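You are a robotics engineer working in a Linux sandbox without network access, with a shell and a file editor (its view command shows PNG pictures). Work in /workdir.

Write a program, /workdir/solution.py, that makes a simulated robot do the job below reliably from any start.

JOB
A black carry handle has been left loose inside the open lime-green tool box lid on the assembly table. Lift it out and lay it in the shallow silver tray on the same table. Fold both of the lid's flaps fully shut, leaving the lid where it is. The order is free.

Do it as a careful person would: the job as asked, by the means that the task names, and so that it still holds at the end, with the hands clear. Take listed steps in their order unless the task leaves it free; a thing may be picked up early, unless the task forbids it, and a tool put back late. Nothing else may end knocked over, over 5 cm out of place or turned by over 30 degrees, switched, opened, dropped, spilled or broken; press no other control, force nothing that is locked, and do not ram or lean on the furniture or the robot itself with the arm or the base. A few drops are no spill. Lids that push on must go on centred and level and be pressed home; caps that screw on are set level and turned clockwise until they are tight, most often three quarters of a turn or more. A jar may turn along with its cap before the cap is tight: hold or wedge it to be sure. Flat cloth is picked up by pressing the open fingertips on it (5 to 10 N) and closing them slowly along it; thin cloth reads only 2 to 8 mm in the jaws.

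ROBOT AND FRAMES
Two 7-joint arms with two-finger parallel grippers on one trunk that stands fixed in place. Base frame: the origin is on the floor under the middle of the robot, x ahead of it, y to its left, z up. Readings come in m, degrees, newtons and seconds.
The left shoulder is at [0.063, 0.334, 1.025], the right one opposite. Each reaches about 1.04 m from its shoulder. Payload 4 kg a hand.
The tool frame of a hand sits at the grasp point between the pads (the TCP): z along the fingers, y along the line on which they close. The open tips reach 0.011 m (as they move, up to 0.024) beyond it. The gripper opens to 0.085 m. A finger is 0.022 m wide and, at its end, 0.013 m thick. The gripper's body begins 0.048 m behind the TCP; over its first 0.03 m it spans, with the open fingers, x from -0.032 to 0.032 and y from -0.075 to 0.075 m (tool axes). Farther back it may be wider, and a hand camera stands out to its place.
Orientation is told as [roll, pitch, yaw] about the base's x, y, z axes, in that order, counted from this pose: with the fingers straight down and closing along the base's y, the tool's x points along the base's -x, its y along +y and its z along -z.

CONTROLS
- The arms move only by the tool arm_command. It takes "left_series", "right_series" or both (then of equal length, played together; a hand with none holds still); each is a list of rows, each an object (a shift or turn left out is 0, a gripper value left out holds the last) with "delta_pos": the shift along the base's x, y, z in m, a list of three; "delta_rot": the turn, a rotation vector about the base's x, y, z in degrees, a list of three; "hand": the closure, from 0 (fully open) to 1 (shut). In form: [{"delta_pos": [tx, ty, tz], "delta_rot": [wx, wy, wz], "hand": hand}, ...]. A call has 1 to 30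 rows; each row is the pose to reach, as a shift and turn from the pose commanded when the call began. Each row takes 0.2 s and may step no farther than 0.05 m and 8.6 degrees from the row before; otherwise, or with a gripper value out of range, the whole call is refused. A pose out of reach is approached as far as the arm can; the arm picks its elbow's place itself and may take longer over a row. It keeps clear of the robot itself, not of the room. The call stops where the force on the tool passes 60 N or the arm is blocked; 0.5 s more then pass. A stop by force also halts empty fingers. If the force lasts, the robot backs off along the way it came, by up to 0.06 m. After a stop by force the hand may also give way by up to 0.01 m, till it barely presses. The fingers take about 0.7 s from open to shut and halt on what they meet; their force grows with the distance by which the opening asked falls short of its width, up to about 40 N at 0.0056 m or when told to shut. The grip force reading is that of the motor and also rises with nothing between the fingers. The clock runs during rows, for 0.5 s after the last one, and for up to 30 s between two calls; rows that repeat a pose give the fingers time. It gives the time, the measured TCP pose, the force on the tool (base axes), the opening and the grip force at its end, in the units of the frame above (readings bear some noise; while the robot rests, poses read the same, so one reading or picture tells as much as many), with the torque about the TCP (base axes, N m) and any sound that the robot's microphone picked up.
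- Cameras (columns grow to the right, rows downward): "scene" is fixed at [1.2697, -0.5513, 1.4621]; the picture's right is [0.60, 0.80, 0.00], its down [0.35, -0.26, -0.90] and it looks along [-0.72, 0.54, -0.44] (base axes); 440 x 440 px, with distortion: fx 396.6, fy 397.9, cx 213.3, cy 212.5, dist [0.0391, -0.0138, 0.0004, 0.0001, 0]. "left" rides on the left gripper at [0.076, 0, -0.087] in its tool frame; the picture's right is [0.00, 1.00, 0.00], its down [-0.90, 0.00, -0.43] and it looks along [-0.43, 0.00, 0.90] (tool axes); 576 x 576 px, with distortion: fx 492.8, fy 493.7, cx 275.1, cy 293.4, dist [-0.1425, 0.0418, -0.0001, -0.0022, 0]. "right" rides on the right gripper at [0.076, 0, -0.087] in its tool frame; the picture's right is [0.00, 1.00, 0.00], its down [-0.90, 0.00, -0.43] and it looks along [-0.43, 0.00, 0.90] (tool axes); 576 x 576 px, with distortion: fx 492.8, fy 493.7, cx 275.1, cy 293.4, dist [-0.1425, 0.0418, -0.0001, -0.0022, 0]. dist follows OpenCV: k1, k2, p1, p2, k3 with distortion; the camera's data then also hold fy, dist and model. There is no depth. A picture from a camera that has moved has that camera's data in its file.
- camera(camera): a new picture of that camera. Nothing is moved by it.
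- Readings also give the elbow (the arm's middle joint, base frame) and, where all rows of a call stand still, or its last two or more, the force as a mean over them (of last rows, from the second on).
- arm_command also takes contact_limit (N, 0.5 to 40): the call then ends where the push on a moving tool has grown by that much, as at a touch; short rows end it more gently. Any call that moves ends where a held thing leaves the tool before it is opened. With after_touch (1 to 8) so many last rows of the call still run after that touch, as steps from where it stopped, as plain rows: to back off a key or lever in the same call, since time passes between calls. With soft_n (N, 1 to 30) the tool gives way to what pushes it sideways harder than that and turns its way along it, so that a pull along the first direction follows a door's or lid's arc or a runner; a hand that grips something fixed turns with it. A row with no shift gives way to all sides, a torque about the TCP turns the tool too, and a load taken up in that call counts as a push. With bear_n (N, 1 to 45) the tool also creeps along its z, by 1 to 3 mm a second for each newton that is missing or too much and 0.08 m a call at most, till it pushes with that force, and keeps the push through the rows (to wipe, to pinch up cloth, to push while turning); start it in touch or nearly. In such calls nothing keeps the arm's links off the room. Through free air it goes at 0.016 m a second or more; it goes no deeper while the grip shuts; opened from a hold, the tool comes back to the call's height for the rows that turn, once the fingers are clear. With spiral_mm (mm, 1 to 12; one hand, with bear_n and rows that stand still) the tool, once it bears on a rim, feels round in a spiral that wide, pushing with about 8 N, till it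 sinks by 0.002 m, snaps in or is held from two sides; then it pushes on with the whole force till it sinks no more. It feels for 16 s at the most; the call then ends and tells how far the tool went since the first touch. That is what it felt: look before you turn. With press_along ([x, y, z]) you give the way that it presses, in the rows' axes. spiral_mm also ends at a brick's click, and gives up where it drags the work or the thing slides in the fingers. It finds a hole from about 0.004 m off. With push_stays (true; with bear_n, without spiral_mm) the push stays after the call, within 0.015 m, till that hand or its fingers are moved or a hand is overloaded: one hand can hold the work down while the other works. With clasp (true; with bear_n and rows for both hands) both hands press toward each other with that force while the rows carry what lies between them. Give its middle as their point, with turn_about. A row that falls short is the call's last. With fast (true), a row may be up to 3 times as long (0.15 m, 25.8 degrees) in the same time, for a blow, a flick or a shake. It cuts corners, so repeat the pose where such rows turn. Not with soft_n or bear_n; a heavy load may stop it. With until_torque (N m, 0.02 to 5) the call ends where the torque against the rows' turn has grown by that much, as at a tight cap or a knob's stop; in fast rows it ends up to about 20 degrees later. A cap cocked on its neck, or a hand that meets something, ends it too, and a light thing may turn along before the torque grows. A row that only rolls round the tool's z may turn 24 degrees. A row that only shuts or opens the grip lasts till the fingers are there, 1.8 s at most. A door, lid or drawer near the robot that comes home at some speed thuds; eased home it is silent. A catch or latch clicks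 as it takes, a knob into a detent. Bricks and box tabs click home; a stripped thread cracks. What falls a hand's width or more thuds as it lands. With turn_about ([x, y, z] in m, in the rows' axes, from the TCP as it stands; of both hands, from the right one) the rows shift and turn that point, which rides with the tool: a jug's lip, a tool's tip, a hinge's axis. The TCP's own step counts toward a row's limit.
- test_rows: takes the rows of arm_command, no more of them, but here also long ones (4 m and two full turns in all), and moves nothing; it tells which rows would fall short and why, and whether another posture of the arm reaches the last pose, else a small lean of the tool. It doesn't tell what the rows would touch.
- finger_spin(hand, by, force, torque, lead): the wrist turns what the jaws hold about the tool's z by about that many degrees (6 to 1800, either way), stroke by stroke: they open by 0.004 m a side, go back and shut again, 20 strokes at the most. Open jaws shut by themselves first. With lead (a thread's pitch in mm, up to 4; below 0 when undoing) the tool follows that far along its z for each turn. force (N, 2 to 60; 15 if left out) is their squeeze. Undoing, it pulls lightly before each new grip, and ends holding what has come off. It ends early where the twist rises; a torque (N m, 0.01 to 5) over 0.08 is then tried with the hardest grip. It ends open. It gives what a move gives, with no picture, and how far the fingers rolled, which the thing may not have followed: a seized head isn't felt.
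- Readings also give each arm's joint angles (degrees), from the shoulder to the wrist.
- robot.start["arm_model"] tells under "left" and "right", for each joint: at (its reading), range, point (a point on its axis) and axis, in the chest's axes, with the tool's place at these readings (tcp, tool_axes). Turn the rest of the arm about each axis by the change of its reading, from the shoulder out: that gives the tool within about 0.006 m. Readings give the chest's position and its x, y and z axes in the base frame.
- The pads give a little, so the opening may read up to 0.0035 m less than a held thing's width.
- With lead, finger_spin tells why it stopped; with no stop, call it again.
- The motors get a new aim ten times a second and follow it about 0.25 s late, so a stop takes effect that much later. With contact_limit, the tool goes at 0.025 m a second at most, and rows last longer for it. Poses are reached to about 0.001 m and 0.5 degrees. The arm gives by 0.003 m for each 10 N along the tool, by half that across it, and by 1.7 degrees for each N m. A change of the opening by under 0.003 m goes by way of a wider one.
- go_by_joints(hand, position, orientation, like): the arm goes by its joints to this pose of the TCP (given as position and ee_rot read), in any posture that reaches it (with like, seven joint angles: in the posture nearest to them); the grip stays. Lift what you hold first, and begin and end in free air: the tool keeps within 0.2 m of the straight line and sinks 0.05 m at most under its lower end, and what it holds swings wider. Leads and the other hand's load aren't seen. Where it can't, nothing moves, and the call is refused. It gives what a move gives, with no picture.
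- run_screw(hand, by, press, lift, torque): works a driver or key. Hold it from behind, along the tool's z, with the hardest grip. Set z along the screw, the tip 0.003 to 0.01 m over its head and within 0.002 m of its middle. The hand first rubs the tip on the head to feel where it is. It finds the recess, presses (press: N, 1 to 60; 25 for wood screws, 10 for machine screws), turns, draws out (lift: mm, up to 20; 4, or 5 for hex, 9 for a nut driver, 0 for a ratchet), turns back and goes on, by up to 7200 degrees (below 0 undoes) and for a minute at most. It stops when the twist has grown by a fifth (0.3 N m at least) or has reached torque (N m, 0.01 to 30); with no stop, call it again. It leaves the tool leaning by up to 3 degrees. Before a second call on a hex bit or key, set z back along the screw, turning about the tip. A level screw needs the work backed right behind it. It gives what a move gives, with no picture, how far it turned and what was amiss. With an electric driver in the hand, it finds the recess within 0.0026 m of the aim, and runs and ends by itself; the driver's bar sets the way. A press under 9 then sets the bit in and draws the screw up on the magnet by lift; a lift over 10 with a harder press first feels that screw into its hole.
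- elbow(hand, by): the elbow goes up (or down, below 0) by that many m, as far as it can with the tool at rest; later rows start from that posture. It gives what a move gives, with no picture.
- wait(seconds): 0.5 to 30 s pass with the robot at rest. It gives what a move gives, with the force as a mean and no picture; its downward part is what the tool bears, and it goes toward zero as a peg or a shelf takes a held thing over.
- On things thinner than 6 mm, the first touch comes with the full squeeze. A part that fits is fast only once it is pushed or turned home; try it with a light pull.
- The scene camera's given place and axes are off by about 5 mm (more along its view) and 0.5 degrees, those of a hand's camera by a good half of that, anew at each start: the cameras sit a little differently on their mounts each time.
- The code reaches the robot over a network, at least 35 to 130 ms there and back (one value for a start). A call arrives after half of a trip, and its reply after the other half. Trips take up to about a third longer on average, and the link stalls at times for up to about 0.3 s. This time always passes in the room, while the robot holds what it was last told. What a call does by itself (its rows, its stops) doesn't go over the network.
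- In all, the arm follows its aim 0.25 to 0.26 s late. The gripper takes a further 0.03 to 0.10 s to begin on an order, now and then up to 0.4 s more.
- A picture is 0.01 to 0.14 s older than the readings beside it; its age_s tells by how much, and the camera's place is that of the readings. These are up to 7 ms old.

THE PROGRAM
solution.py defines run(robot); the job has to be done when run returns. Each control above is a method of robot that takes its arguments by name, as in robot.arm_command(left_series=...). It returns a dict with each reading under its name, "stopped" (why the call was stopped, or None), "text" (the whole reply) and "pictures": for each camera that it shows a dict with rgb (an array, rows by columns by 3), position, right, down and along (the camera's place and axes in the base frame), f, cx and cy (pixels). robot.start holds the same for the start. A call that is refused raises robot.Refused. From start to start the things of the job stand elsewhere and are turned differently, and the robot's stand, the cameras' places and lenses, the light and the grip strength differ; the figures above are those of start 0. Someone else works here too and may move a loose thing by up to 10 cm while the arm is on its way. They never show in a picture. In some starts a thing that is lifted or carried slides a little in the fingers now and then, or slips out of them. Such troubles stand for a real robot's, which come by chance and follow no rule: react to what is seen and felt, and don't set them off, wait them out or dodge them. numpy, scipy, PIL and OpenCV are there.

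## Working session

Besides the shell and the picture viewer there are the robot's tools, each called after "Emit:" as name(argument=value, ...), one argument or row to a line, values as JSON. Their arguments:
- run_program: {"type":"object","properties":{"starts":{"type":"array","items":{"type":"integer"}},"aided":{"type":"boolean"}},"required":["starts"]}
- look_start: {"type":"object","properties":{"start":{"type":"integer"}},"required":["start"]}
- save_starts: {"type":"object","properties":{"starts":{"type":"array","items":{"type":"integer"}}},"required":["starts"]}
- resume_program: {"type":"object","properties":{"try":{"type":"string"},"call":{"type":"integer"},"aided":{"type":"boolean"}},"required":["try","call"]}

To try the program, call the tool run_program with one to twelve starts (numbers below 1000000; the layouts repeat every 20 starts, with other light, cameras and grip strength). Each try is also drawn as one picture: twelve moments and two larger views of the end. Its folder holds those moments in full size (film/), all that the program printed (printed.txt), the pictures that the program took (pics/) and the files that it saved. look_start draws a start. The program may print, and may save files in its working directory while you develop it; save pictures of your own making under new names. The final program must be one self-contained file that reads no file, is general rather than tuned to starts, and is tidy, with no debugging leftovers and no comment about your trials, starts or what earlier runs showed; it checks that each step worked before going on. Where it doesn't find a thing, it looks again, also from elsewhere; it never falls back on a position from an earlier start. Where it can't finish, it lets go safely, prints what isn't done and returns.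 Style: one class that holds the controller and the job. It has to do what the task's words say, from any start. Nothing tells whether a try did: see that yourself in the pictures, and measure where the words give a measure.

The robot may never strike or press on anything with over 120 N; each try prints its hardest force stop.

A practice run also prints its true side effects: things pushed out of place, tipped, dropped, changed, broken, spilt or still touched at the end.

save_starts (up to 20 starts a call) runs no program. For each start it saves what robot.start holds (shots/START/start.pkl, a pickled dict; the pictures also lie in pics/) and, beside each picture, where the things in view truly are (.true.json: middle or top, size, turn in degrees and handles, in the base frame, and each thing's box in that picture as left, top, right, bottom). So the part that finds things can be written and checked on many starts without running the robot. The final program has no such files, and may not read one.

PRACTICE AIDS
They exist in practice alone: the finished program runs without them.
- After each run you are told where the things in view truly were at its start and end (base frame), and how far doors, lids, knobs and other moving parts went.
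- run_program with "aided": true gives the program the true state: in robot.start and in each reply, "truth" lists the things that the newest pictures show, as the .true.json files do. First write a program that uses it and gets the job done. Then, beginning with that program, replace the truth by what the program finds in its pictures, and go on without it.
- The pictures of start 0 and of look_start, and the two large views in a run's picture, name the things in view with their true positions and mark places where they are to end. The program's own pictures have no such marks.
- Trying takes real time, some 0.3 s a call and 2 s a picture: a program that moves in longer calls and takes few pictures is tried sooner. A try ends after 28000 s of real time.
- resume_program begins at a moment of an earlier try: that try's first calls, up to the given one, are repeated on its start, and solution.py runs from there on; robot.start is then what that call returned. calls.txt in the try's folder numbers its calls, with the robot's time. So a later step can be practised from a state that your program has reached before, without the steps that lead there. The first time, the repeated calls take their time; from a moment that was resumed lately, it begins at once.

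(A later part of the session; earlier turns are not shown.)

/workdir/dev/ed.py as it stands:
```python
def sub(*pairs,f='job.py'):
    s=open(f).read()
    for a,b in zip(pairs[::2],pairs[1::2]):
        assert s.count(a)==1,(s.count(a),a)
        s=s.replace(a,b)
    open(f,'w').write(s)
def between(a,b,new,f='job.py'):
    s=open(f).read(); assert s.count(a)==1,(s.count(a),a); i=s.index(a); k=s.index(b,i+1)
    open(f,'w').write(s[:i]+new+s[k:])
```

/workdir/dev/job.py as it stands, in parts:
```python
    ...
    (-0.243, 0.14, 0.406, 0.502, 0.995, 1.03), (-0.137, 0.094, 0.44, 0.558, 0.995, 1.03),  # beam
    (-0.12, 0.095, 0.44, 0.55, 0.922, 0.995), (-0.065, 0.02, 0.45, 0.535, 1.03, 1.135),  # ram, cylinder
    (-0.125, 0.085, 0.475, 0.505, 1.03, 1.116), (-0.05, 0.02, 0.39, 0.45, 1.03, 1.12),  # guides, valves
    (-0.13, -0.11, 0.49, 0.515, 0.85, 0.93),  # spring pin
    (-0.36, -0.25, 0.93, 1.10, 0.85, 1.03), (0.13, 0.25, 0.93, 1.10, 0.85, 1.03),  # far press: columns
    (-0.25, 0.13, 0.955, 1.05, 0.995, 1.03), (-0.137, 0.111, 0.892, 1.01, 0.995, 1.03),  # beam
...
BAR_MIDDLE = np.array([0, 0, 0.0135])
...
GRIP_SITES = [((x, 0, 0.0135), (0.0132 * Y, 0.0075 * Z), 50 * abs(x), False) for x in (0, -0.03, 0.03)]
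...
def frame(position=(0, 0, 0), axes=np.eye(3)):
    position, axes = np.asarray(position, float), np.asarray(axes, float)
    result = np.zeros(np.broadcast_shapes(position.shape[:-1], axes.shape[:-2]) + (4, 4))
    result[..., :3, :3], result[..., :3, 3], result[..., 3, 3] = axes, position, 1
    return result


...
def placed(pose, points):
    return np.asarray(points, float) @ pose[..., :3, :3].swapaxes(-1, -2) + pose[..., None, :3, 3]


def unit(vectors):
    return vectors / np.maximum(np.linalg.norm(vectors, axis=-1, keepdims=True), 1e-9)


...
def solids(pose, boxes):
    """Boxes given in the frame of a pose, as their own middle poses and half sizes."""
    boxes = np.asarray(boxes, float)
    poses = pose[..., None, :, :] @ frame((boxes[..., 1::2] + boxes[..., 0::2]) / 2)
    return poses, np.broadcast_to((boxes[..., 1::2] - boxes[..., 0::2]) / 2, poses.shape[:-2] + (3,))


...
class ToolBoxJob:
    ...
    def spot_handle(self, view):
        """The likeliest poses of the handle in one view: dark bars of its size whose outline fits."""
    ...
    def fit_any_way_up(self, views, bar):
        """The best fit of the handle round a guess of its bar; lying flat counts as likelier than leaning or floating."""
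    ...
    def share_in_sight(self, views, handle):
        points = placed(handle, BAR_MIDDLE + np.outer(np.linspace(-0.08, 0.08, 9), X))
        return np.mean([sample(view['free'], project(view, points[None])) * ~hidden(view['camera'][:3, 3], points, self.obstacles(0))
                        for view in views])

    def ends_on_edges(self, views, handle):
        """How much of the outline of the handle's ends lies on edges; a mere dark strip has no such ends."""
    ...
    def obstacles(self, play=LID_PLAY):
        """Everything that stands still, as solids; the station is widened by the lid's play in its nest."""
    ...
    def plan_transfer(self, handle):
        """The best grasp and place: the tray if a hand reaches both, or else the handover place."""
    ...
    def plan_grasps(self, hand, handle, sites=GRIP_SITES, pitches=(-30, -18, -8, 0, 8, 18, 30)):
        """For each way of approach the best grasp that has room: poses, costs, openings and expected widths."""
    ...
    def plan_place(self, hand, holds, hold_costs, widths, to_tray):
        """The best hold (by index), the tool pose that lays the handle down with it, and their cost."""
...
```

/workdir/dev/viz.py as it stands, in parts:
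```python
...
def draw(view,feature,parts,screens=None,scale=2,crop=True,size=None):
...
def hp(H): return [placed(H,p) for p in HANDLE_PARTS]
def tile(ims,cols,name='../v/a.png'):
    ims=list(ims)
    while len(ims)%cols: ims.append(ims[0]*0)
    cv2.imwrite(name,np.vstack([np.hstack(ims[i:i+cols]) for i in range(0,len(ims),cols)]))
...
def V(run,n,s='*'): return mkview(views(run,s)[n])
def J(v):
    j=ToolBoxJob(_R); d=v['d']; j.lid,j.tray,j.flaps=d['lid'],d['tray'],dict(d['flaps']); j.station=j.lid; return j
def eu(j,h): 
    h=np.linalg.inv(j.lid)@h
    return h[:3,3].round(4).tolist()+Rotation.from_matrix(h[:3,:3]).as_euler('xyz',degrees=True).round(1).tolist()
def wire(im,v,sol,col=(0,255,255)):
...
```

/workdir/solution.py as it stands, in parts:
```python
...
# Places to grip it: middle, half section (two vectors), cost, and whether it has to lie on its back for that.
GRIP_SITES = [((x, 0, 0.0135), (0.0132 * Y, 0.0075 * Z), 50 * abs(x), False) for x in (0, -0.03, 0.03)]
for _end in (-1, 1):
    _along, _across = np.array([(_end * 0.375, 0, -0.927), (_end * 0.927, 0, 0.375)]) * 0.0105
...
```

```bash
cd /workdir; ./an 062; ./lg 062 144 | tail -60; cat dev/viz.py; cat dev/drop.py; cat dev/ctx.py; cat dev/b14.py; cat dev/dbg.py
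```

```text
138 Dr (-0.19,0.27,0.86) Dl (-0.32,0.64,0.87) (0.02,0.64,0.88) OK t=230.2  
139 doubt nopick#24 (-0.06,0.10,0.97) drag#43 (-0.06,0.07,0.97) Dr (-0.04,0.36,0.86) Dl (-0.14,0.30,0.86) Dl (-0.29,0.58,0.86) tow#132 (-0.28,0.68,0.86) Dl (-0.16,0.68,0.87) (-0.06,0.62,0.87) OK t=454.2  
140 SLIP (-0.05,0.08,0.96) Dr (-0.11,0.32,0.86) (-0.11,0.32,0.86) Dl (-0.11,0.29,0.87) doubt nopick#110 (-0.11,0.29,0.87) nopick#125 (-0.11,0.29,0.87) nopick#141 (-0.11,0.29,0.87) nopick#156 (-0.10,0.30,0.87) Dl (-0.21,0.58,0.86) Dl (-0.14,0.65,0.87) doubt nopick#211 (-0.08,0.68,0.87) SLIP (-0.10,0.69,0.87) SLIP (-0.15,0.73,0.86) SLIP (-0.15,0.72,0.86) Dl (-0.08,0.86,0.87) OK t=843.6  
141 doubt nopick#24 (-0.06,0.10,0.97) drag#43 (-0.06,0.07,0.97) Dr (-0.15,0.40,0.86) Dl (-0.16,0.38,0.86) Dl (-0.07,0.26,0.88) Dl (-0.13,0.31,0.86) SLIP (-0.21,0.30,0.86) Dl (-0.14,0.31,0.87) SLIP Dl (-0.06,0.30,0.87) (-0.22,0.74,0.88) OK t=613.8  
142 Dr (-0.17,0.22,0.87) Dl (-0.09,0.37,0.86) Dl (-0.04,0.39,0.87) Dl (-0.13,0.34,0.87) Dl (-0.24,0.33,0.86) Dl (-0.16,0.31,0.86) SLIP (-0.16,0.31,0.86) (-0.30,0.63,0.87) OK t=550.2  
143 Dr (-0.17,0.28,0.86) Dl (-0.22,0.47,1.03) Dl (-0.21,0.68,0.86) Dl (-0.10,0.78,0.86) (0.04,0.85,0.87) OK t=285.8  
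144 Dr (-0.09,0.46,0.86) drag#66 posture#69 (-0.10,0.47,0.86) drag#84 (-0.13,0.48,0.86) drag#99 posture#102 (-0.11,0.47,0.86) (-0.11,0.47,0.86) drag#159 posture#162 (-0.10,0.47,0.86) drag#183 (-0.11,0.36,0.86) Dl FAIL t=834.7  Stopped: the handle is not to be seen.
145 Dr (-0.16,0.41,0.87) Dl (-0.18,0.56,0.87) Dl posture#98 (-0.08,0.74,0.88) OK t=275.6  
#84 v23 drag -> True 
#84 v23 shift_clear -> True  [16s]
#87 v24 find_tray P[-0.1571,0.6412,0.854,0.0,0.0,21.8] TRUE [-0.1583,0.6409,0.858] yaw -158.0 tilt 0
#91 v26 find_handle -> P[-0.1335,0.4818,0.8635,-90.0,0,173.7] q=0.86 TRUE [-0.1338,0.4818,0.864] yaw 84.0 tilt 95
#91 v26 plan_transfer 
better_places n=9 best=27.1
#91 v26 tow -> False 
  dragplan n=5 T[-0.212,0.522,0.901,-4,-4,-55] T[-0.233,0.523,0.901,-4,-4,-55] T[-0.218,0.517,0.901,-4,-4,-55]
   #97 t=315.4 left stop=F T[-0.212,0.521,0.9,-3,-4,-55] F=[0.0,0.0,0.5]
#99 v27 drag -> True 
#99 v27 shift_clear -> True  [23s]
#102 v27 take_posture 
#105 v28 find_tray P[-0.1572,0.6417,0.854,0.0,0.0,21.8] TRUE [-0.1583,0.6409,0.858] yaw -158.0 tilt 0
#109 v30 find_handle -> P[-0.1121,0.4734,0.8635,90.0,0.0,-3.4] q=0.93 TRUE [-0.1128,0.4738,0.864] yaw 87.0 tilt 94
#109 v30 plan_transfer 
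better_places n=9 best=26.0
#109 v30 tow -> False 
#109 v30 drag -> False 
#109 v30 tow -> False 
#109 v30 drag -> False 
#109 v30 shift_clear -> False  [19s]
#114 v32 find_lid [ 0.7531 -0.2304] 0.15 (91.092,88.350) TRUE [ 0.752 -0.23 ] 91.0 88.0
   #120 t=403.7 right stop=None ['heard: thud'] T[-0.005,0.03,1.014,0,-12,33] F=[-0.3,-0.2,-0.1]
#130 v34 find_lid [ 0.7527 -0.2291] 0.20 (0.001,88.428) TRUE [ 0.752 -0.229] -0.0 88.0
#144 v35 find_tray P[-0.1576,0.6418,0.854,0.0,0.0,21.8] TRUE [-0.1583,0.6409,0.858] yaw -158.0 tilt 0
#148 v37 find_handle -> P[-0.1119,0.4734,0.8635,90.0,0.0,-3.3] q=0.93 TRUE [-0.1128,0.4738,0.864] yaw 87.0 tilt 94
#148 v37 plan_transfer 
better_places n=9 best=26.0
  dragplan n=29 T[-0.114,0.441,0.898,-92,-3,55] T[-0.094,0.437,0.898,-92,-3,54] T[-0.117,0.377,0.901,-93,-2,38]
way_out 5
   #156 t=516.7 left stop=F T[-0.113,0.441,0.898,-92,-3,55] F=[0.2,0.1,1.0]
#159 v38 drag -> True 
#159 v38 shift_clear -> True  [14s]
way_out 3
#162 v38 take_posture 
#165 v39 find_tray P[-0.1579,0.6413,0.854,0.0,0.0,21.8] TRUE [-0.1583,0.6409,0.858] yaw -158.0 tilt 0
#169 v41 find_handle -> P[-0.1032,0.47,0.8634,90.0,0.1,-3.3] q=0.93 TRUE [-0.1038,0.4697,0.864] yaw 87.0 tilt 94
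#169 v41 plan_transfer 
better_places n=12 best=25.2
  dragplan n=45 T[-0.17,0.445,0.901,-2,-3,55] T[-0.15,0.441,0.901,-2,-3,55] T[-0.176,0.342,0.903,-3,-2,38]
   #175 t=589.3 left stop=F T[-0.17,0.444,0.896,-2,-2,55] F=[0.5,-0.3,1.1]
#183 v42 drag -> True 
#183 v42 shift_clear -> True  [12s]
#187 v43 find_tray P[-0.1568,0.6417,0.854,0.0,0.0,21.8] TRUE [-0.1583,0.6409,0.858] yaw -158.0 tilt 0
#191 v45 find_handle -> P[-0.1128,0.3638,0.8636,89.9,-0.1,0.3] q=0.85 TRUE [-0.1132,0.3638,0.864] yaw 91.0 tilt 94
#191 v45 plan_transfer -> {hand=left grasp=T[-0.113,0.348,0.882,0,0,8] o=0.042 w=0.018 grip_cost=4.779 place=T[-0.152,0.63,0.892,22,-1,-2] to_tray=True cost=6.480} 
DROP left at P[-0.1008,0.4909,1.1597,82.7,-22.4,7.5]
#204 v47 travel(left,T[-0.095,0.79,0.936,22,-1,-2]) -> False 
#204 v47 deliver -> [0.652,0.281,1.05] 
#207 v48 find_tray P[-0.1578,0.6412,0.854,0.0,0.0,21.8] TRUE [-0.1583,0.6409,0.858] yaw -158.0 tilt 0
#211 v50 fit_any_way_up -> (P[-0.0697,0.5004,1.0432,-56.1,5.4,78.6],0.406) 
#215 v52 fit_any_way_up -> (P[-0.0701,0.4998,1.0427,-56.0,5.0,78.7],0.399) 
#219 v54 fit_any_way_up -> (P[-0.0701,0.5005,1.044,-56.0,5.4,78.6],0.390) 
#223 v56 fit_any_way_up -> (P[-0.1189,0.6022,0.8612,-47.5,0.3,21.7],0.224) 
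#238 v62 fit_any_way_up -> (P[-0.0043,0.1746,1.0242,117.9,-0.2,-0.2],0.371) 
#240 v63 fit_any_way_up -> (P[0.0126,0.1516,0.9895,160.5,-1.3,0.2],0.289) 
#250 v67 fit_any_way_up -> (P[0.082,-0.2008,0.8635,90.0,0.0,-0.1],0.252) 
#252 v68 fit_any_way_up -> (P[0.0697,-0.2244,0.8635,-90.0,0.0,-0.1],0.215) 
RESULT FAIL drops left 4
end t=834.7 calls=260 undone=['handle'] cpu=310
from job import *
def draw(view,feature,parts,screens=None,scale=2,crop=True,size=None):
    im=np.uint8(np.clip(view['rgb'][...,::-1],0,255)).copy(); im=np.uint8(im*(0.6+0.4*view['free'][...,None]))
    im=cv2.resize(im,None,fx=scale,fy=scale,interpolation=cv2.INTER_CUBIC)
    w,n=outline(view,parts,screens); px=project(view,w@np.vstack(parts))
    if len(px):
      m,pk=edge_offsets(view[feature],px,n,3)
      for p,a,b in zip(px,m,pk):
        cv2.circle(im,tuple(np.int32(((p+.5)*scale-.5)*16)),18,(255,0,255) if b>.15 and abs(a)<1.5 else (0,0,255) if b>.15 else (255,100,0),-1,cv2.LINE_AA,4)
    if crop:
        q=project(view,np.vstack(parts)).clip(0,639)*scale; c=(q.min(0)+q.max(0))/2; h=int(max(q.max(0)-q.min(0))/2+20)
        im=cv2.getRectSubPix(im,(2*h,2*h),tuple(map(float,c)))
    return cv2.resize(im,(size,size),interpolation=cv2.INTER_AREA) if size else im
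def hp(H): return [placed(H,p) for p in HANDLE_PARTS]
def tile(ims,cols,name='../v/a.png'):
    ims=list(ims)
    while len(ims)%cols: ims.append(ims[0]*0)
    cv2.imwrite(name,np.vstack([np.hstack(ims[i:i+cols]) for i in range(0,len(ims),cols)]))
import pickle,glob
class _R: start=pickle.load(open('../shots/0/start.pkl','rb'))
_c={}
def views(run,s='*'):
    f=glob.glob(f'../runs/{run:03d}_start{s}/views.pkl')[0]
    if f not in _c: _c[f]=pickle.load(open(f,'rb'))
    return _c[f]
def mkview(d):
    if d['shot']['rgb'].ndim<3: d['shot']['rgb']=cv2.imdecode(d['shot']['rgb'],1)
    v=ToolBoxJob.undistorted(d['shot'],d['camera']); sh=d['shot']
    lens=np.array([[sh['f'],0,sh['cx']],[0,sh['fy'],sh['cy']],[0,0,1]]); ideal=np.array([[FOCAL,0,320],[0,FOCAL,320],[0,0,1.]])
    u,w=cv2.initUndistortRectifyMap(lens,np.array(sh['dist'],float),None,ideal,(640,640),cv2.CV_32FC1)
    v['rgb']=cv2.remap(sh['rgb'],u,w,cv2.INTER_LINEAR).astype(np.float32)
    v['free']=np.unpackbits(d['free']).reshape(640,640).astype(np.float32); v['truth']=d['truth']; v['d']=d
    return v
def V(run,n,s='*'): return mkview(views(run,s)[n])
def J(v):
    j=ToolBoxJob(_R); d=v['d']; j.lid,j.tray,j.flaps=d['lid'],d['tray'],dict(d['flaps']); j.station=j.lid; return j
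def eu(j,h): 
    h=np.linalg.inv(j.lid)@h
    return h[:3,3].round(4).tolist()+Rotation.from_matrix(h[:3,:3]).as_euler('xyz',degrees=True).round(1).tolist()
def wire(im,v,sol,col=(0,255,255)):
    for P,h in zip(*sol):
        c=placed(P,corners(np.ravel(np.c_[-h,h])))
        for a,b in itertools.combinations(range(8),2):
            if bin(a^b).count('1')==1:
                pts=np.linspace(c[a],c[b],12); loc=(pts-v['camera'][:3,3])@v['camera'][:3,2]; q=project(v,pts[loc>0.05])
                if len(q)>1: cv2.polylines(im,[np.int32(q*16)],False,col,1,cv2.LINE_AA,4)
    return im

# deliberate drops (development only)
class Drops: left = 6; at = None; rng = None
_deliver = Dev.deliver
def deliver(self, plan):
    if Drops.rng is None: Drops.rng = np.random.default_rng(int(abs(self.robot.start['pictures']['left']['f']) * 1000))
    Drops.at = (Drops.rng.uniform(0.08, 0.55) if plan['to_tray'] else Drops.rng.uniform(0.05, 0.42)) if Drops.left else None
    r = _deliver(self, plan); Drops.at = None
    return r
Dev.deliver = deliver
_follow = ToolBoxJob.follow
def follow(self, hand, poses, guard=None, openings=None, **o):
    if Drops.at is not None and self.holding(hand):
        pts = np.array([self.tool(hand)[:3, 3]] + [p[:3, 3] for p in poses]); d = np.cumsum(np.linalg.norm(np.diff(pts, axis=0), axis=1))
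        if d[-1] > Drops.at:
            k = int(np.searchsorted(d, Drops.at)); Drops.at = None; Drops.left -= 1
            P = list(poses[:k + 2]); P += [P[-1]] * (k + 2 - len(P)); w = self.opening(hand)
            if not _follow(self, hand, P, None, [0.0] * k + [w + 0.014] * 2): LOG.append('(cut short)')
            LOG.append(f'DROP {hand} at {fmt(self, P[k] @ self.held[hand], False)}')
            self.call('wait', seconds=0.5); self.call('arm_command', **{hand + '_series': [{'hand': 1}]}); self.holding(hand)
            return False
        Drops.at -= d[-1]
    return _follow(self, hand, poses, guard, openings, **o)
Dev.follow = follow
Dev.shut_flaps_real = Dev.shut_flaps
def run_(self):
    self.attempt(self.get_ready, self.find_station, self.find_tray, self.move_handle)
    LOG.append('RESULT %s drops left %d' % ('FAIL' if 'handle' in self.undone else 'OK', Drops.left))
Dev.run = run_
"""ctx.py run start view body.py: builds ../solution.py that resumes with the state of a logged view and runs body(job)."""
import sys,pickle,numpy as np
run,s,n=map(int,sys.argv[1:4]); vs=pickle.load(open(f'../runs/{run:03d}_start{s}/views.pkl','rb')); d=vs[n]
m={}
for v in vs: m[v['hand']]=(np.linalg.inv(v['tool'])@v['camera']).tolist()
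src=open('job.py').read()+open('dbg.py').read()+open(sys.argv[4]).read()+f'''
def run(robot):
    class S: pass
    job = Dev.__new__(Dev); job.robot = robot; job.state = dict(robot.start)
    job.mounts = {{k: np.array(v) for k, v in {m}.items()}}
    job.station = job.lid = np.array({d['lid'].tolist()}); job.tray = np.array({d['tray'].tolist()}); job.flaps = {dict((k,float(v)) for k,v in d['flaps'].items())}
    job.cramped = set(); job.held = dict(left=None, right=None); job.failed_grasps = []; job.doubted = None; job.ways_to_shift = [job.tow, job.drag]; job.lid_is_empty = False; job.undone = dict(handle=1)
    try: body(job)
    finally:
        open('log.txt', 'w').write('\\n'.join(LOG) + '\\n'); pickle.dump(job.views, open('views.pkl', 'wb'))
'''
open('../solution.py','w').write(src)
def body(j):
    j.undone={'handle':1,1:1,-1:1}; j.attempt(j.move_handle); j.withdraw()

# ---------------------------------------------------------------- development harness
import pickle, time, functools
VERBOSE = True
LOG = []
def fmt(job, v, tool=True):
    if isinstance(v, np.ndarray) and v.shape == (4, 4):
        L = np.eye(4) if job.station is None else job.station
        w = np.linalg.inv(L) @ v
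        if w[2, 2] < -0.5 and tool: return 'T' + str(np.round(w[:3, 3], 3).tolist() + np.round(coordinates(w)[3:]).astype(int).tolist())
        return 'P' + str(np.round(w[:3, 3], 4).tolist() + np.round(Rotation.from_matrix(w[:3, :3]).as_euler('xyz', degrees=True), 1).tolist())
    if isinstance(v, np.ndarray): return str(np.round(v, 3).tolist()) if v.size < 8 else 'arr'
    if isinstance(v, dict): return 'view%d' % v['n'] if 'n' in v else '{' + ' '.join(f'{k}={fmt(job, x)}' for k, x in v.items() if k != 'handle') + '}'
    if isinstance(v, (list, tuple)): return '(' + ','.join(fmt(job, x, tool) for x in v) + ')'
    if isinstance(v, float): return '%.3f' % v
    return str(v)
class Dev(ToolBoxJob):
    truth = {}; views = []; calls = 0
    def call(self, control, **a):
        r = super().call(control, **a); Dev.calls += 1
        for t in r.get('truth') or []: self.truth[t['name']] = t
        heard = [l for l in r['text'].split('\n') if 'heard' in l or 'out of reach' in l]
        if r.get('stopped') or heard:
            h = 'left' if 'left_series' in a else 'right'
            LOG.append(f"   #{Dev.calls} t={r['t']} {h} stop={str(r.get('stopped')).split('): ')[-1][:22]} {heard} {fmt(self, self.tool(h))} F={r[h + '_ft_force']}")
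        return r
    def shoot(self, hand):
        self.last = super().shoot(hand); return self.last
    def picture(self, hand):
        v = super().picture(hand); v['n'] = len(self.views)
        self.views.append(dict(shot=dict(self.last, rgb=cv2.imencode('.jpg', self.last['rgb'], [cv2.IMWRITE_JPEG_QUALITY, 97])[1]), camera=v['camera'], free=np.packbits(v['free'] > 0.5), truth=dict(self.truth), lid=self.lid, tray=self.tray, flaps=dict(self.flaps), tool=self.tool(hand), hand=hand, opening=self.opening(hand)))
        return v
    def tr(self, name):
        t = self.truth.get(name)
        if not t: return ''
        p = np.array(t.get('centre', t.get('top'))); p = placed(np.linalg.inv(self.station), [p])[0]
        return f" TRUE {p.round(4).tolist()} yaw {t['yaw']} tilt {t.get('tilt')}"
def traced(name):
    f = getattr(ToolBoxJob, name)
    def g(self, *a, **k):
        t = time.process_time(); r = f(self, *a, **k)
        extra = ''
        if name == 'fit_any_way_up':
            if len(a[0]) == 1: return r
            self.q = r[1]
            if r[1] > 0.5: return r
        if name in ('find_handle', 'confirm_handle'): extra = f'q={self.q:.2f}' + self.tr('carry handle')
        if name == 'find_tray': extra = fmt(self, self.tray) + self.tr('weighing tray')
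        if name == 'find_lid':
            extra = f"{self.lid[:2, 3].round(4)} {np.degrees(self.lid[1, 0]):.2f} {fmt(self, list(self.flaps.values()))}"
            l, q = self.truth.get('left flap of lid number one'), self.truth.get('right flap of lid number one')
            if l and q: extra += f" TRUE {(np.array(l['pivot']) + q['pivot'])[:2] / 2} {l['now']} {q['now']}"
        if name == 'better_places': LOG.append(f'better_places n={len(r[0])} best={r[1].min(initial=99):.1f} [{time.process_time() - t:.0f}s]'); return r
        if name == 'way_out': LOG.append(f'way_out {r and len(r)}'); return r
        if name == 'take_posture' and Dev.calls < 6: return r
        if name == 'travel' and r: return r
        if name == 'look_at' and r: return r
        args = fmt(self, a) if name in ('travel', 'look_at', 'set_opening', 'spot_handle', 'flap_is_shut') else ''
        if name == 'set_opening' and a[1] > 0: return r
        LOG.append(f"#{Dev.calls} v{len(self.views)} {name}{args} -> {fmt(self, r, 'handle' not in name and 'fit' not in name)} {extra} [{time.process_time() - t:.0f}s]")
        return r
    setattr(Dev, name, g)
for _n in 'find_lid find_tray find_handle spot_handle confirm_handle plan_transfer pick deliver travel look_at set_opening flap_is_shut shift_clear tow drag better_places take_posture way_out track_tray fit_any_way_up'.split(): traced(_n)
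_fit = ToolBoxJob.fit_handle
def _fh(self, views, guess, spread, reaches):
    r = _fit(self, views, guess, spread, reaches)
    self.q = r[1]
    return r
Dev.fit_handle = _fh
def run(robot):
    job = Dev(robot)
    try:
        job.run()
    finally:
        LOG.append(f"end t={job.state['t']} calls={Dev.calls} undone={list(job.undone)} cpu={time.process_time():.0f}")
        open('log.txt', 'w').write('\n'.join(LOG) + '\n'); pickle.dump(job.views, open('views.pkl', 'wb'))

_pd = ToolBoxJob.plan_drag
def _plan_drag(self, hand, handle, shifts, costs):
    p = _pd(self, hand, handle, shifts, costs)
    if p is not None: LOG.append(f'  dragplan n={len(p)} {fmt(self, p[0])} {fmt(self, p[1])} {fmt(self, p[-1])}')
    return p
Dev.plan_drag = _plan_drag
_fo = ToolBoxJob.follow
def _follow2(self, hand, poses, guard=None, openings=None, **o):
    r = _fo(self, hand, poses, guard, openings, **o)
    if guard == 12: LOG.append(f"  dragged {r} from {fmt(self, poses[0])} to {fmt(self, self.tool(hand))} F={self.state[hand + '_ft_force']}")
    return r
Dev.follow = _follow2
```

```bash
cd /workdir/dev; cat > t60.py <<'E'
from viz import *
ims=[]
for n in (48,49,50,51):
    v=V(62,n,144); j=J(v)
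    print(v['truth'].get('carry handle'))
    im=np.uint8(v['rgb'][...,::-1]).copy()
    ims.append(im)
tile(ims,2)
E
python3 t60.py
```

```text
{'name': 'carry handle', 'centre': [0.682, 0.269, 1.044], 'size': [0.029, 0.19, 0.042], 'yaw': -3.0, 'tilt': 57, 'foot_top_z': [1.012, 1.077]}
{'name': 'carry handle', 'centre': [0.682, 0.269, 1.044], 'size': [0.029, 0.19, 0.042], 'yaw': -3.0, 'tilt': 57, 'foot_top_z': [1.012, 1.077]}
{'name': 'carry handle', 'centre': [0.682, 0.269, 1.044], 'size': [0.029, 0.19, 0.042], 'yaw': -3.0, 'tilt': 57, 'foot_top_z': [1.012, 1.077]}
{'name': 'carry handle', 'centre': [0.682, 0.269, 1.044], 'size': [0.029, 0.19, 0.042], 'yaw': -3.0, 'tilt': 57, 'foot_top_z': [1.012, 1.077]}
```

View /workdir/v/a.png

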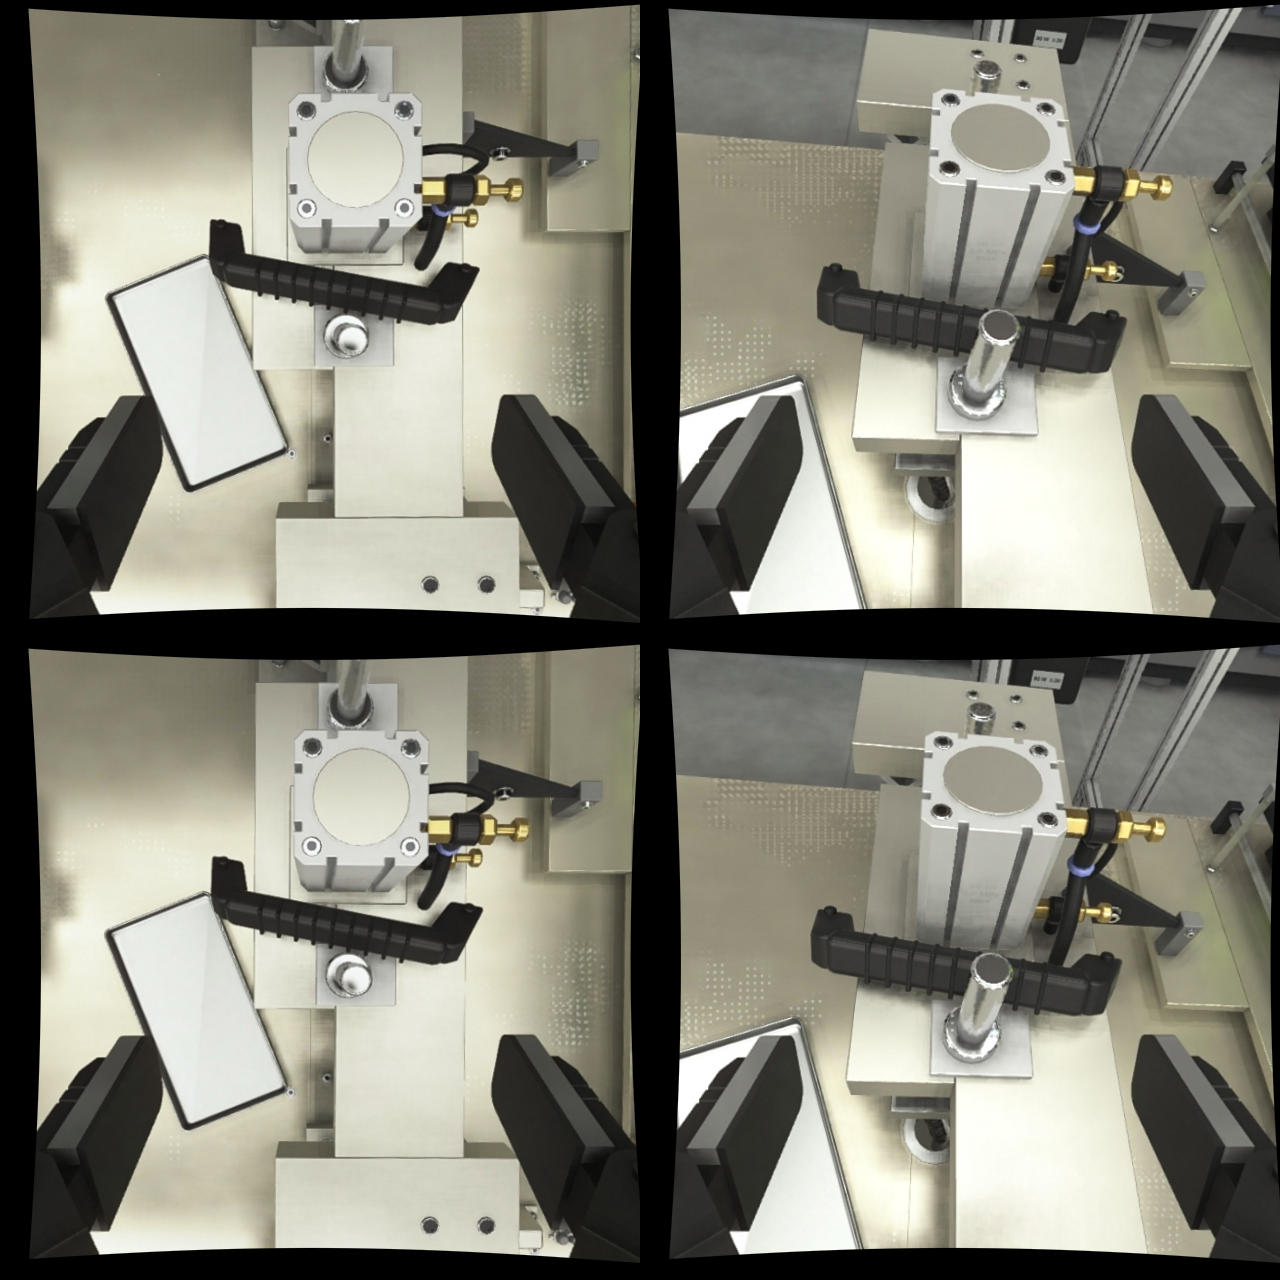

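```bash
cd /workdir/dev; cat > t60.py <<'E'
from viz import *
ims=[]
for n in (48,49):
    v=V(62,n,144); j=J(v)
    im=np.uint8(v['rgb'][...,::-1]).copy()
    B=[(-0.065, 0.02, 0.45, 0.535, 1.03, 1.135),(-0.125, 0.085, 0.475, 0.505, 1.03, 1.116), (-0.05, 0.02, 0.39, 0.45, 1.03, 1.12),(-0.137, 0.094, 0.44, 0.558, 0.995, 1.03)]
    wire(im,v,solids(j.lid,B))
    ims.append(im)
tile(ims,2)
a,b=V(62,48,144),V(62,49,144); j=J(a)
def tri(pa,pb):
    A=[];B=[]
    for v,p in ((a,pa),(b,pb)):
        r=unit(v['camera'][:3,:3]@np.r_[(np.array(p)-320)/480,1]); M=np.eye(3)-np.outer(r,r); A.append(M); B.append(M@v['camera'][:3,3])
    x=np.linalg.lstsq(np.vstack(A),np.concatenate(B),rcond=None)[0]
    return placed(np.linalg.inv(j.lid),[x])[0].round(4)
print('rod top',tri((347,342),(999-640,325)))
print('cyl near-left',tri((290,222),(929-640,178)),'near-right',tri((423,221),(1075-640,192)))
print('cyl far-left',tri((290,98),(935-640,92)),'far-right',tri((420,97),(1066-640,101)))
print('valve',tri((522,188),(1170-640,187)))
print('plate',tri((253,369),(853-640,437)))
E
python3 t60.py
```

```text
rod top [-0.1117  0.4935  1.1139]
cyl near-left [-0.051   0.5237  1.1332] near-right [-0.0505  0.4576  1.1312]
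cyl far-left [0.0105 0.523  1.1325] far-right [0.0088 0.458  1.1356]
valve [-0.032   0.4039  1.1218]
plate [-0.1346  0.5571  1.0262]
```

View /workdir/v/a.png

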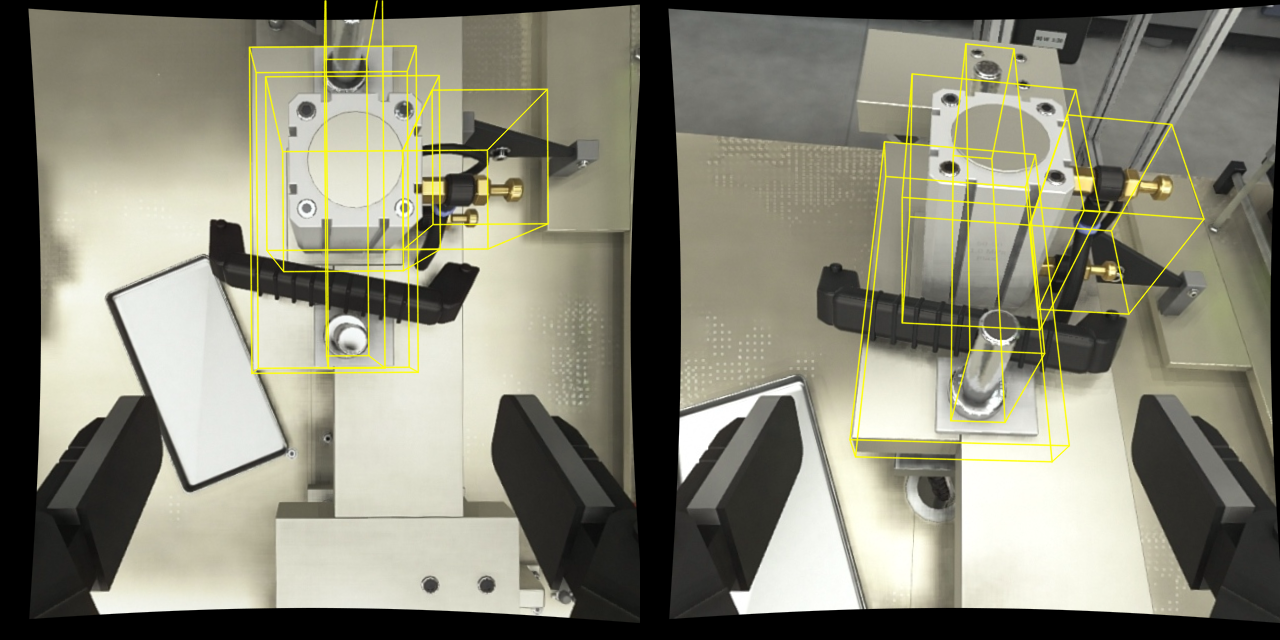

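```bash
cd /workdir/dev; cat > e60.py <<'E'
from ed import *
sub("""    (-0.12, 0.095, 0.44, 0.55, 0.922, 0.995), (-0.065, 0.02, 0.45, 0.535, 1.03, 1.135),  # ram, cylinder
    (-0.125, 0.085, 0.475, 0.505, 1.03, 1.116), (-0.05, 0.02, 0.39, 0.45, 1.03, 1.12),  # guides, valves
    (-0.13, -0.11, 0.49, 0.515, 0.85, 0.93),  # spring pin
""","""    (-0.12, 0.095, 0.44, 0.55, 0.922, 0.995), (-0.056, 0.016, 0.452, 0.53, 1.03, 1.135),  # ram, cylinder
    (-0.125, -0.102, 0.478, 0.505, 1.03, 1.116), (0.058, 0.085, 0.478, 0.505, 1.03, 1.116),  # guides
    (-0.05, 0.02, 0.39, 0.452, 1.03, 1.125), (-0.13, -0.11, 0.49, 0.515, 0.85, 0.93),  # valves, spring pin
""")
E
python3 e60.py; cat > t61.py <<'E'
from viz import *
a,b=V(62,48,144),V(62,49,144); j=J(a)
j.mounts={'left':np.linalg.inv(a['d']['tool'])@a['camera'],'right':np.linalg.inv(a['d']['tool'])@a['camera']}
for g in j.spot_handle(a):
    h,q=j.fit_any_way_up([a,b],g@frame(BAR_MIDDLE)); print(eu(j,h),q,j.ends_on_edges([a,b],h), j.share_in_sight([a,b],h))
    p=j.plan_transfer(h); print(p and {k:(eu(j,v) if isinstance(v,np.ndarray) else v) for k,v in p.items()})
    tile([draw(v,'dark',hp(h),j.obstacles(0),size=600) for v in (a,b)],2)
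    break
E
python3 t61.py
```

```text
[-0.0688, 0.4991, 1.0431, -55.6, 5.5, 78.5] 0.6555236142207032 0.9037400549511819 0.8888889
None
```

View /workdir/v/a.png

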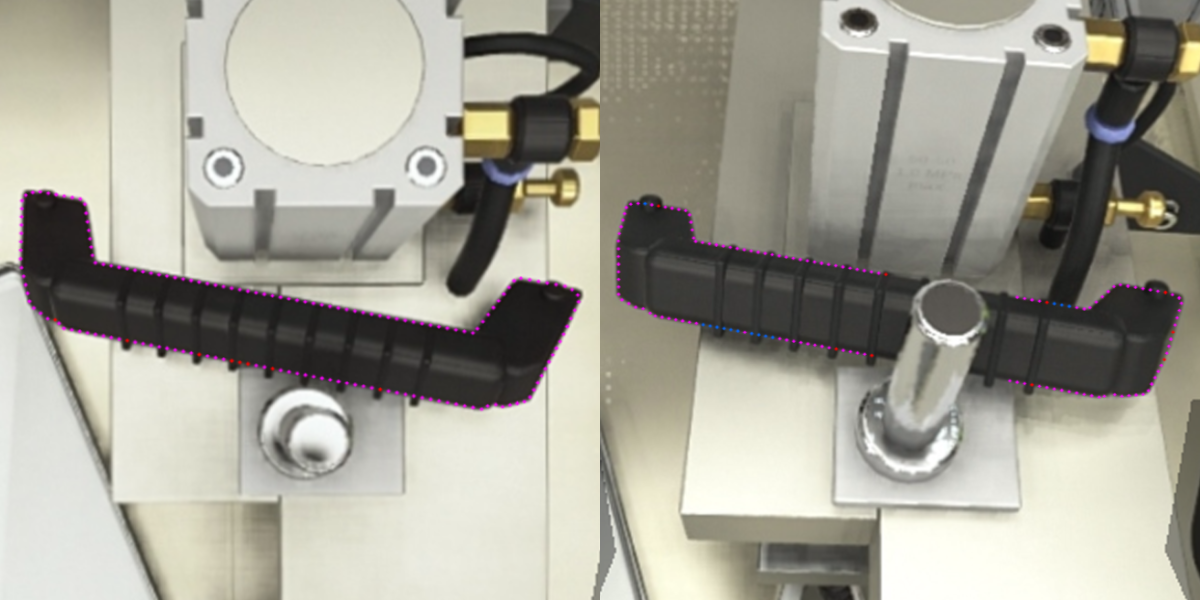

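```bash
cd /workdir/dev; cat > t61.py <<'E'
from viz import *
import job
a,b=V(62,48,144),V(62,49,144); j=J(a)
j.mounts={'left':np.linalg.inv(a['d']['tool'])@a['camera'],'right':np.linalg.inv(a['d']['tool'])@a['camera']}
g=j.spot_handle(a)[0]
h,q=j.fit_any_way_up([a,b],g@frame(BAR_MIDDLE))
for k,s in enumerate(GRIP_SITES+[((x, 0, 0.0135), (0.0132 * Y, 0.0075 * Z), 50 * abs(x), False) for x in (-0.058,0.058)]):
    G,c,o,w=j.plan_grasps('left',h,[s])
    print(k,s[0],len(G),c.min(initial=99))
    if len(G):
        for tt in (True,False):
            print('  ',j.plan_place('left',np.linalg.inv(G)@h,c,w,tt)[::2])
E
python3 t61.py
```

```text
0 (0, 0, 0.0135) 0 99.0
1 (-0.03, 0, 0.0135) 0 99.0
2 (0.03, 0, 0.0135) 0 99.0
3 (-0.079, 0, -0.011) 0 99.0
4 (-0.079, 0, -0.011) 0 99.0
5 (-0.081, 0, -0.011) 0 99.0
6 (0.079, 0, -0.011) 3 15.584422323969248
   (None, inf)
   (None, inf)
7 (0.079, 0, -0.011) 0 99.0
8 (0.081, 0, -0.011) 0 99.0
9 (-0.058, 0, 0.0135) 8 15.810044415579174
   (np.int64(7), np.float64(22.921155526690285))
   (np.int64(0), np.float64(22.51670544856273))
10 (0.058, 0, 0.0135) 26 19.270674481173156
   (np.int64(18), np.float64(19.27433426895846))
   (np.int64(18), np.float64(27.780511923136284))
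```

```bash
cd /workdir/dev; cat > e61.py <<'E'
from ed import *
sub("""GRIP_SITES = [((x, 0, 0.0135), (0.0132 * Y, 0.0075 * Z), 50 * abs(x), False) for x in (0, -0.03, 0.03)]
""","""GRIP_SITES = [((x, 0, 0.0135), (0.0132 * Y, 0.0075 * Z), cost, False)
              for x, cost in ((0, 0), (-0.03, 1.5), (0.03, 1.5), (-0.056, 7), (0.056, 7))]
""")
E
python3 e61.py; python3 ctx.py 62 144 47 b14.py; sed -i 's/j.undone={.handle.:1,1:1,-1:1}; j.attempt(j.move_handle)/j.undone={"handle":1,1:1,-1:1}; HANDLE_SEARCH[0]=(-0.07,0.5); j.attempt(j.move_handle)/' ../solution.py; tail -15 ../solution.py | cut -c1-200; sed -n 200,208p ../runs/062_start144/calls.txt | cut -c1-150
```

```text
    if guard == 12: LOG.append(f"  dragged {r} from {fmt(self, poses[0])} to {fmt(self, self.tool(hand))} F={self.state[hand + '_ft_force']}")
    return r
Dev.follow = _follow2
def body(j):
    j.undone={"handle":1,1:1,-1:1}; HANDLE_SEARCH[0]=(-0.07,0.5); j.attempt(j.move_handle); j.withdraw()

def run(robot):
    class S: pass
    job = Dev.__new__(Dev); job.robot = robot; job.state = dict(robot.start)
    job.mounts = {k: np.array(v) for k, v in {'right': [[0.0033765845382253594, -0.9025346606913615, -0.4307143309986168, 0.07487937419418356], [0.9999847449723094, 0.004971344704060201, -0.0024587709
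    job.station = job.lid = np.array([[0.9999936870131618, -0.0035532990055333388, 0.0, 0.7526515606471047], [0.0035532990055333388, 0.9999936870131618, 0.0, -0.22909658698299684], [0.0, 0.0, 1.0, 0.0
    job.cramped = set(); job.held = dict(left=None, right=None); job.failed_grasps = []; job.doubted = None; job.ways_to_shift = [job.tow, job.drag]; job.lid_is_empty = False; job.undone = dict(handle
    try: body(job)
    finally:
        open('log.txt', 'w').write('\n'.join(LOG) + '\n'); pickle.dump(job.views, open('views.pkl', 'wb'))
200 672.3 s arm_command
201 678.3 s arm_command
202 683.9 s arm_command
203 684.9 s wait
204 686.1 s arm_command
205 688.3 s arm_command
206 689.8 s arm_command
207 689.9 s camera
208 693.3 s arm_command
```

Emit:
resume_program(
  try="062_start144",
  call=204,
  aided=true,
)

```text
start 144: the program ran to its end; ended at 862 s after 75 calls; force stops 0; side effects: none; picture: runs/063_start144/film.png
truly, at the start (base frame, m): carry handle middle [0.69, -0.155, 0.97], turned -90.0 degrees; weighing tray top [0.593, 0.41, 0.854], turned -158.0 degrees; left flap of lid number one middle [0.753, -0.105, 1.03], turned to 91.0 degrees (shut 0.0, open 98.0); right flap of lid number one middle [0.753, -0.353, 1.03], turned to 88.0 degrees (shut 0.0, open 98.0); left closing rod middle [0.598, -0.067, 0.981], turned to -0.0 degrees (shut 0.0, open 80.0); right closing rod middle [0.598, -0.393, 0.981], turned to -0.0 degrees (shut 0.0, open 80.0)
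truly, at the end (base frame, m): carry handle middle [0.558, 0.414, 0.875], turned 107.0 degrees; weighing tray top [0.557, 0.415, 0.854], turned -163.0 degrees; left flap of lid number one middle [0.753, -0.151, 0.986], turned to -0.0 degrees (shut 0.0, open 98.0); right flap of lid number one middle [0.754, -0.31, 0.986], turned to -0.0 degrees (shut 0.0, open 98.0); right closing rod middle [0.598, -0.393, 0.981], turned to -0.0 degrees (shut 0.0, open 80.0); left closing rod middle [0.598, -0.067, 0.981], turned to -0.0 degrees (shut 0.0, open 80.0); tool box lid number one middle [0.752, -0.23, 0.967], turned -90.0 degrees; weighing tray middle [0.557, 0.415, 0.858], turned -163.0 degrees
truly, parts that move: left flap of lid number one turns from 0 (shut) to 98 (open) degrees: 91 at the start, -0 to 91 on the way, -0 at the end; right flap of lid number one turns from 0 (shut) to 98 (open) degrees: 88 at the start, -0 to 88.1 on the way, -0 at the end; left closing rod turns from 0 (shut) to 80 (open) degrees: -0 at the start, -0 to -0 on the way, -0 at the end; right closing rod turns from 0 (shut) to 80 (open) degrees: -0 at the start, -0 to -0 on the way, -0 at the end; left press ram slides from 0 (shut) to 50 (open) mm: 0 at the start, 0 to 0 on the way, 0 at the end; right press ram slides from 0 (shut) to 50 (open) mm: 0 at the start, 0 to 0 on the way, 0 at the end
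```

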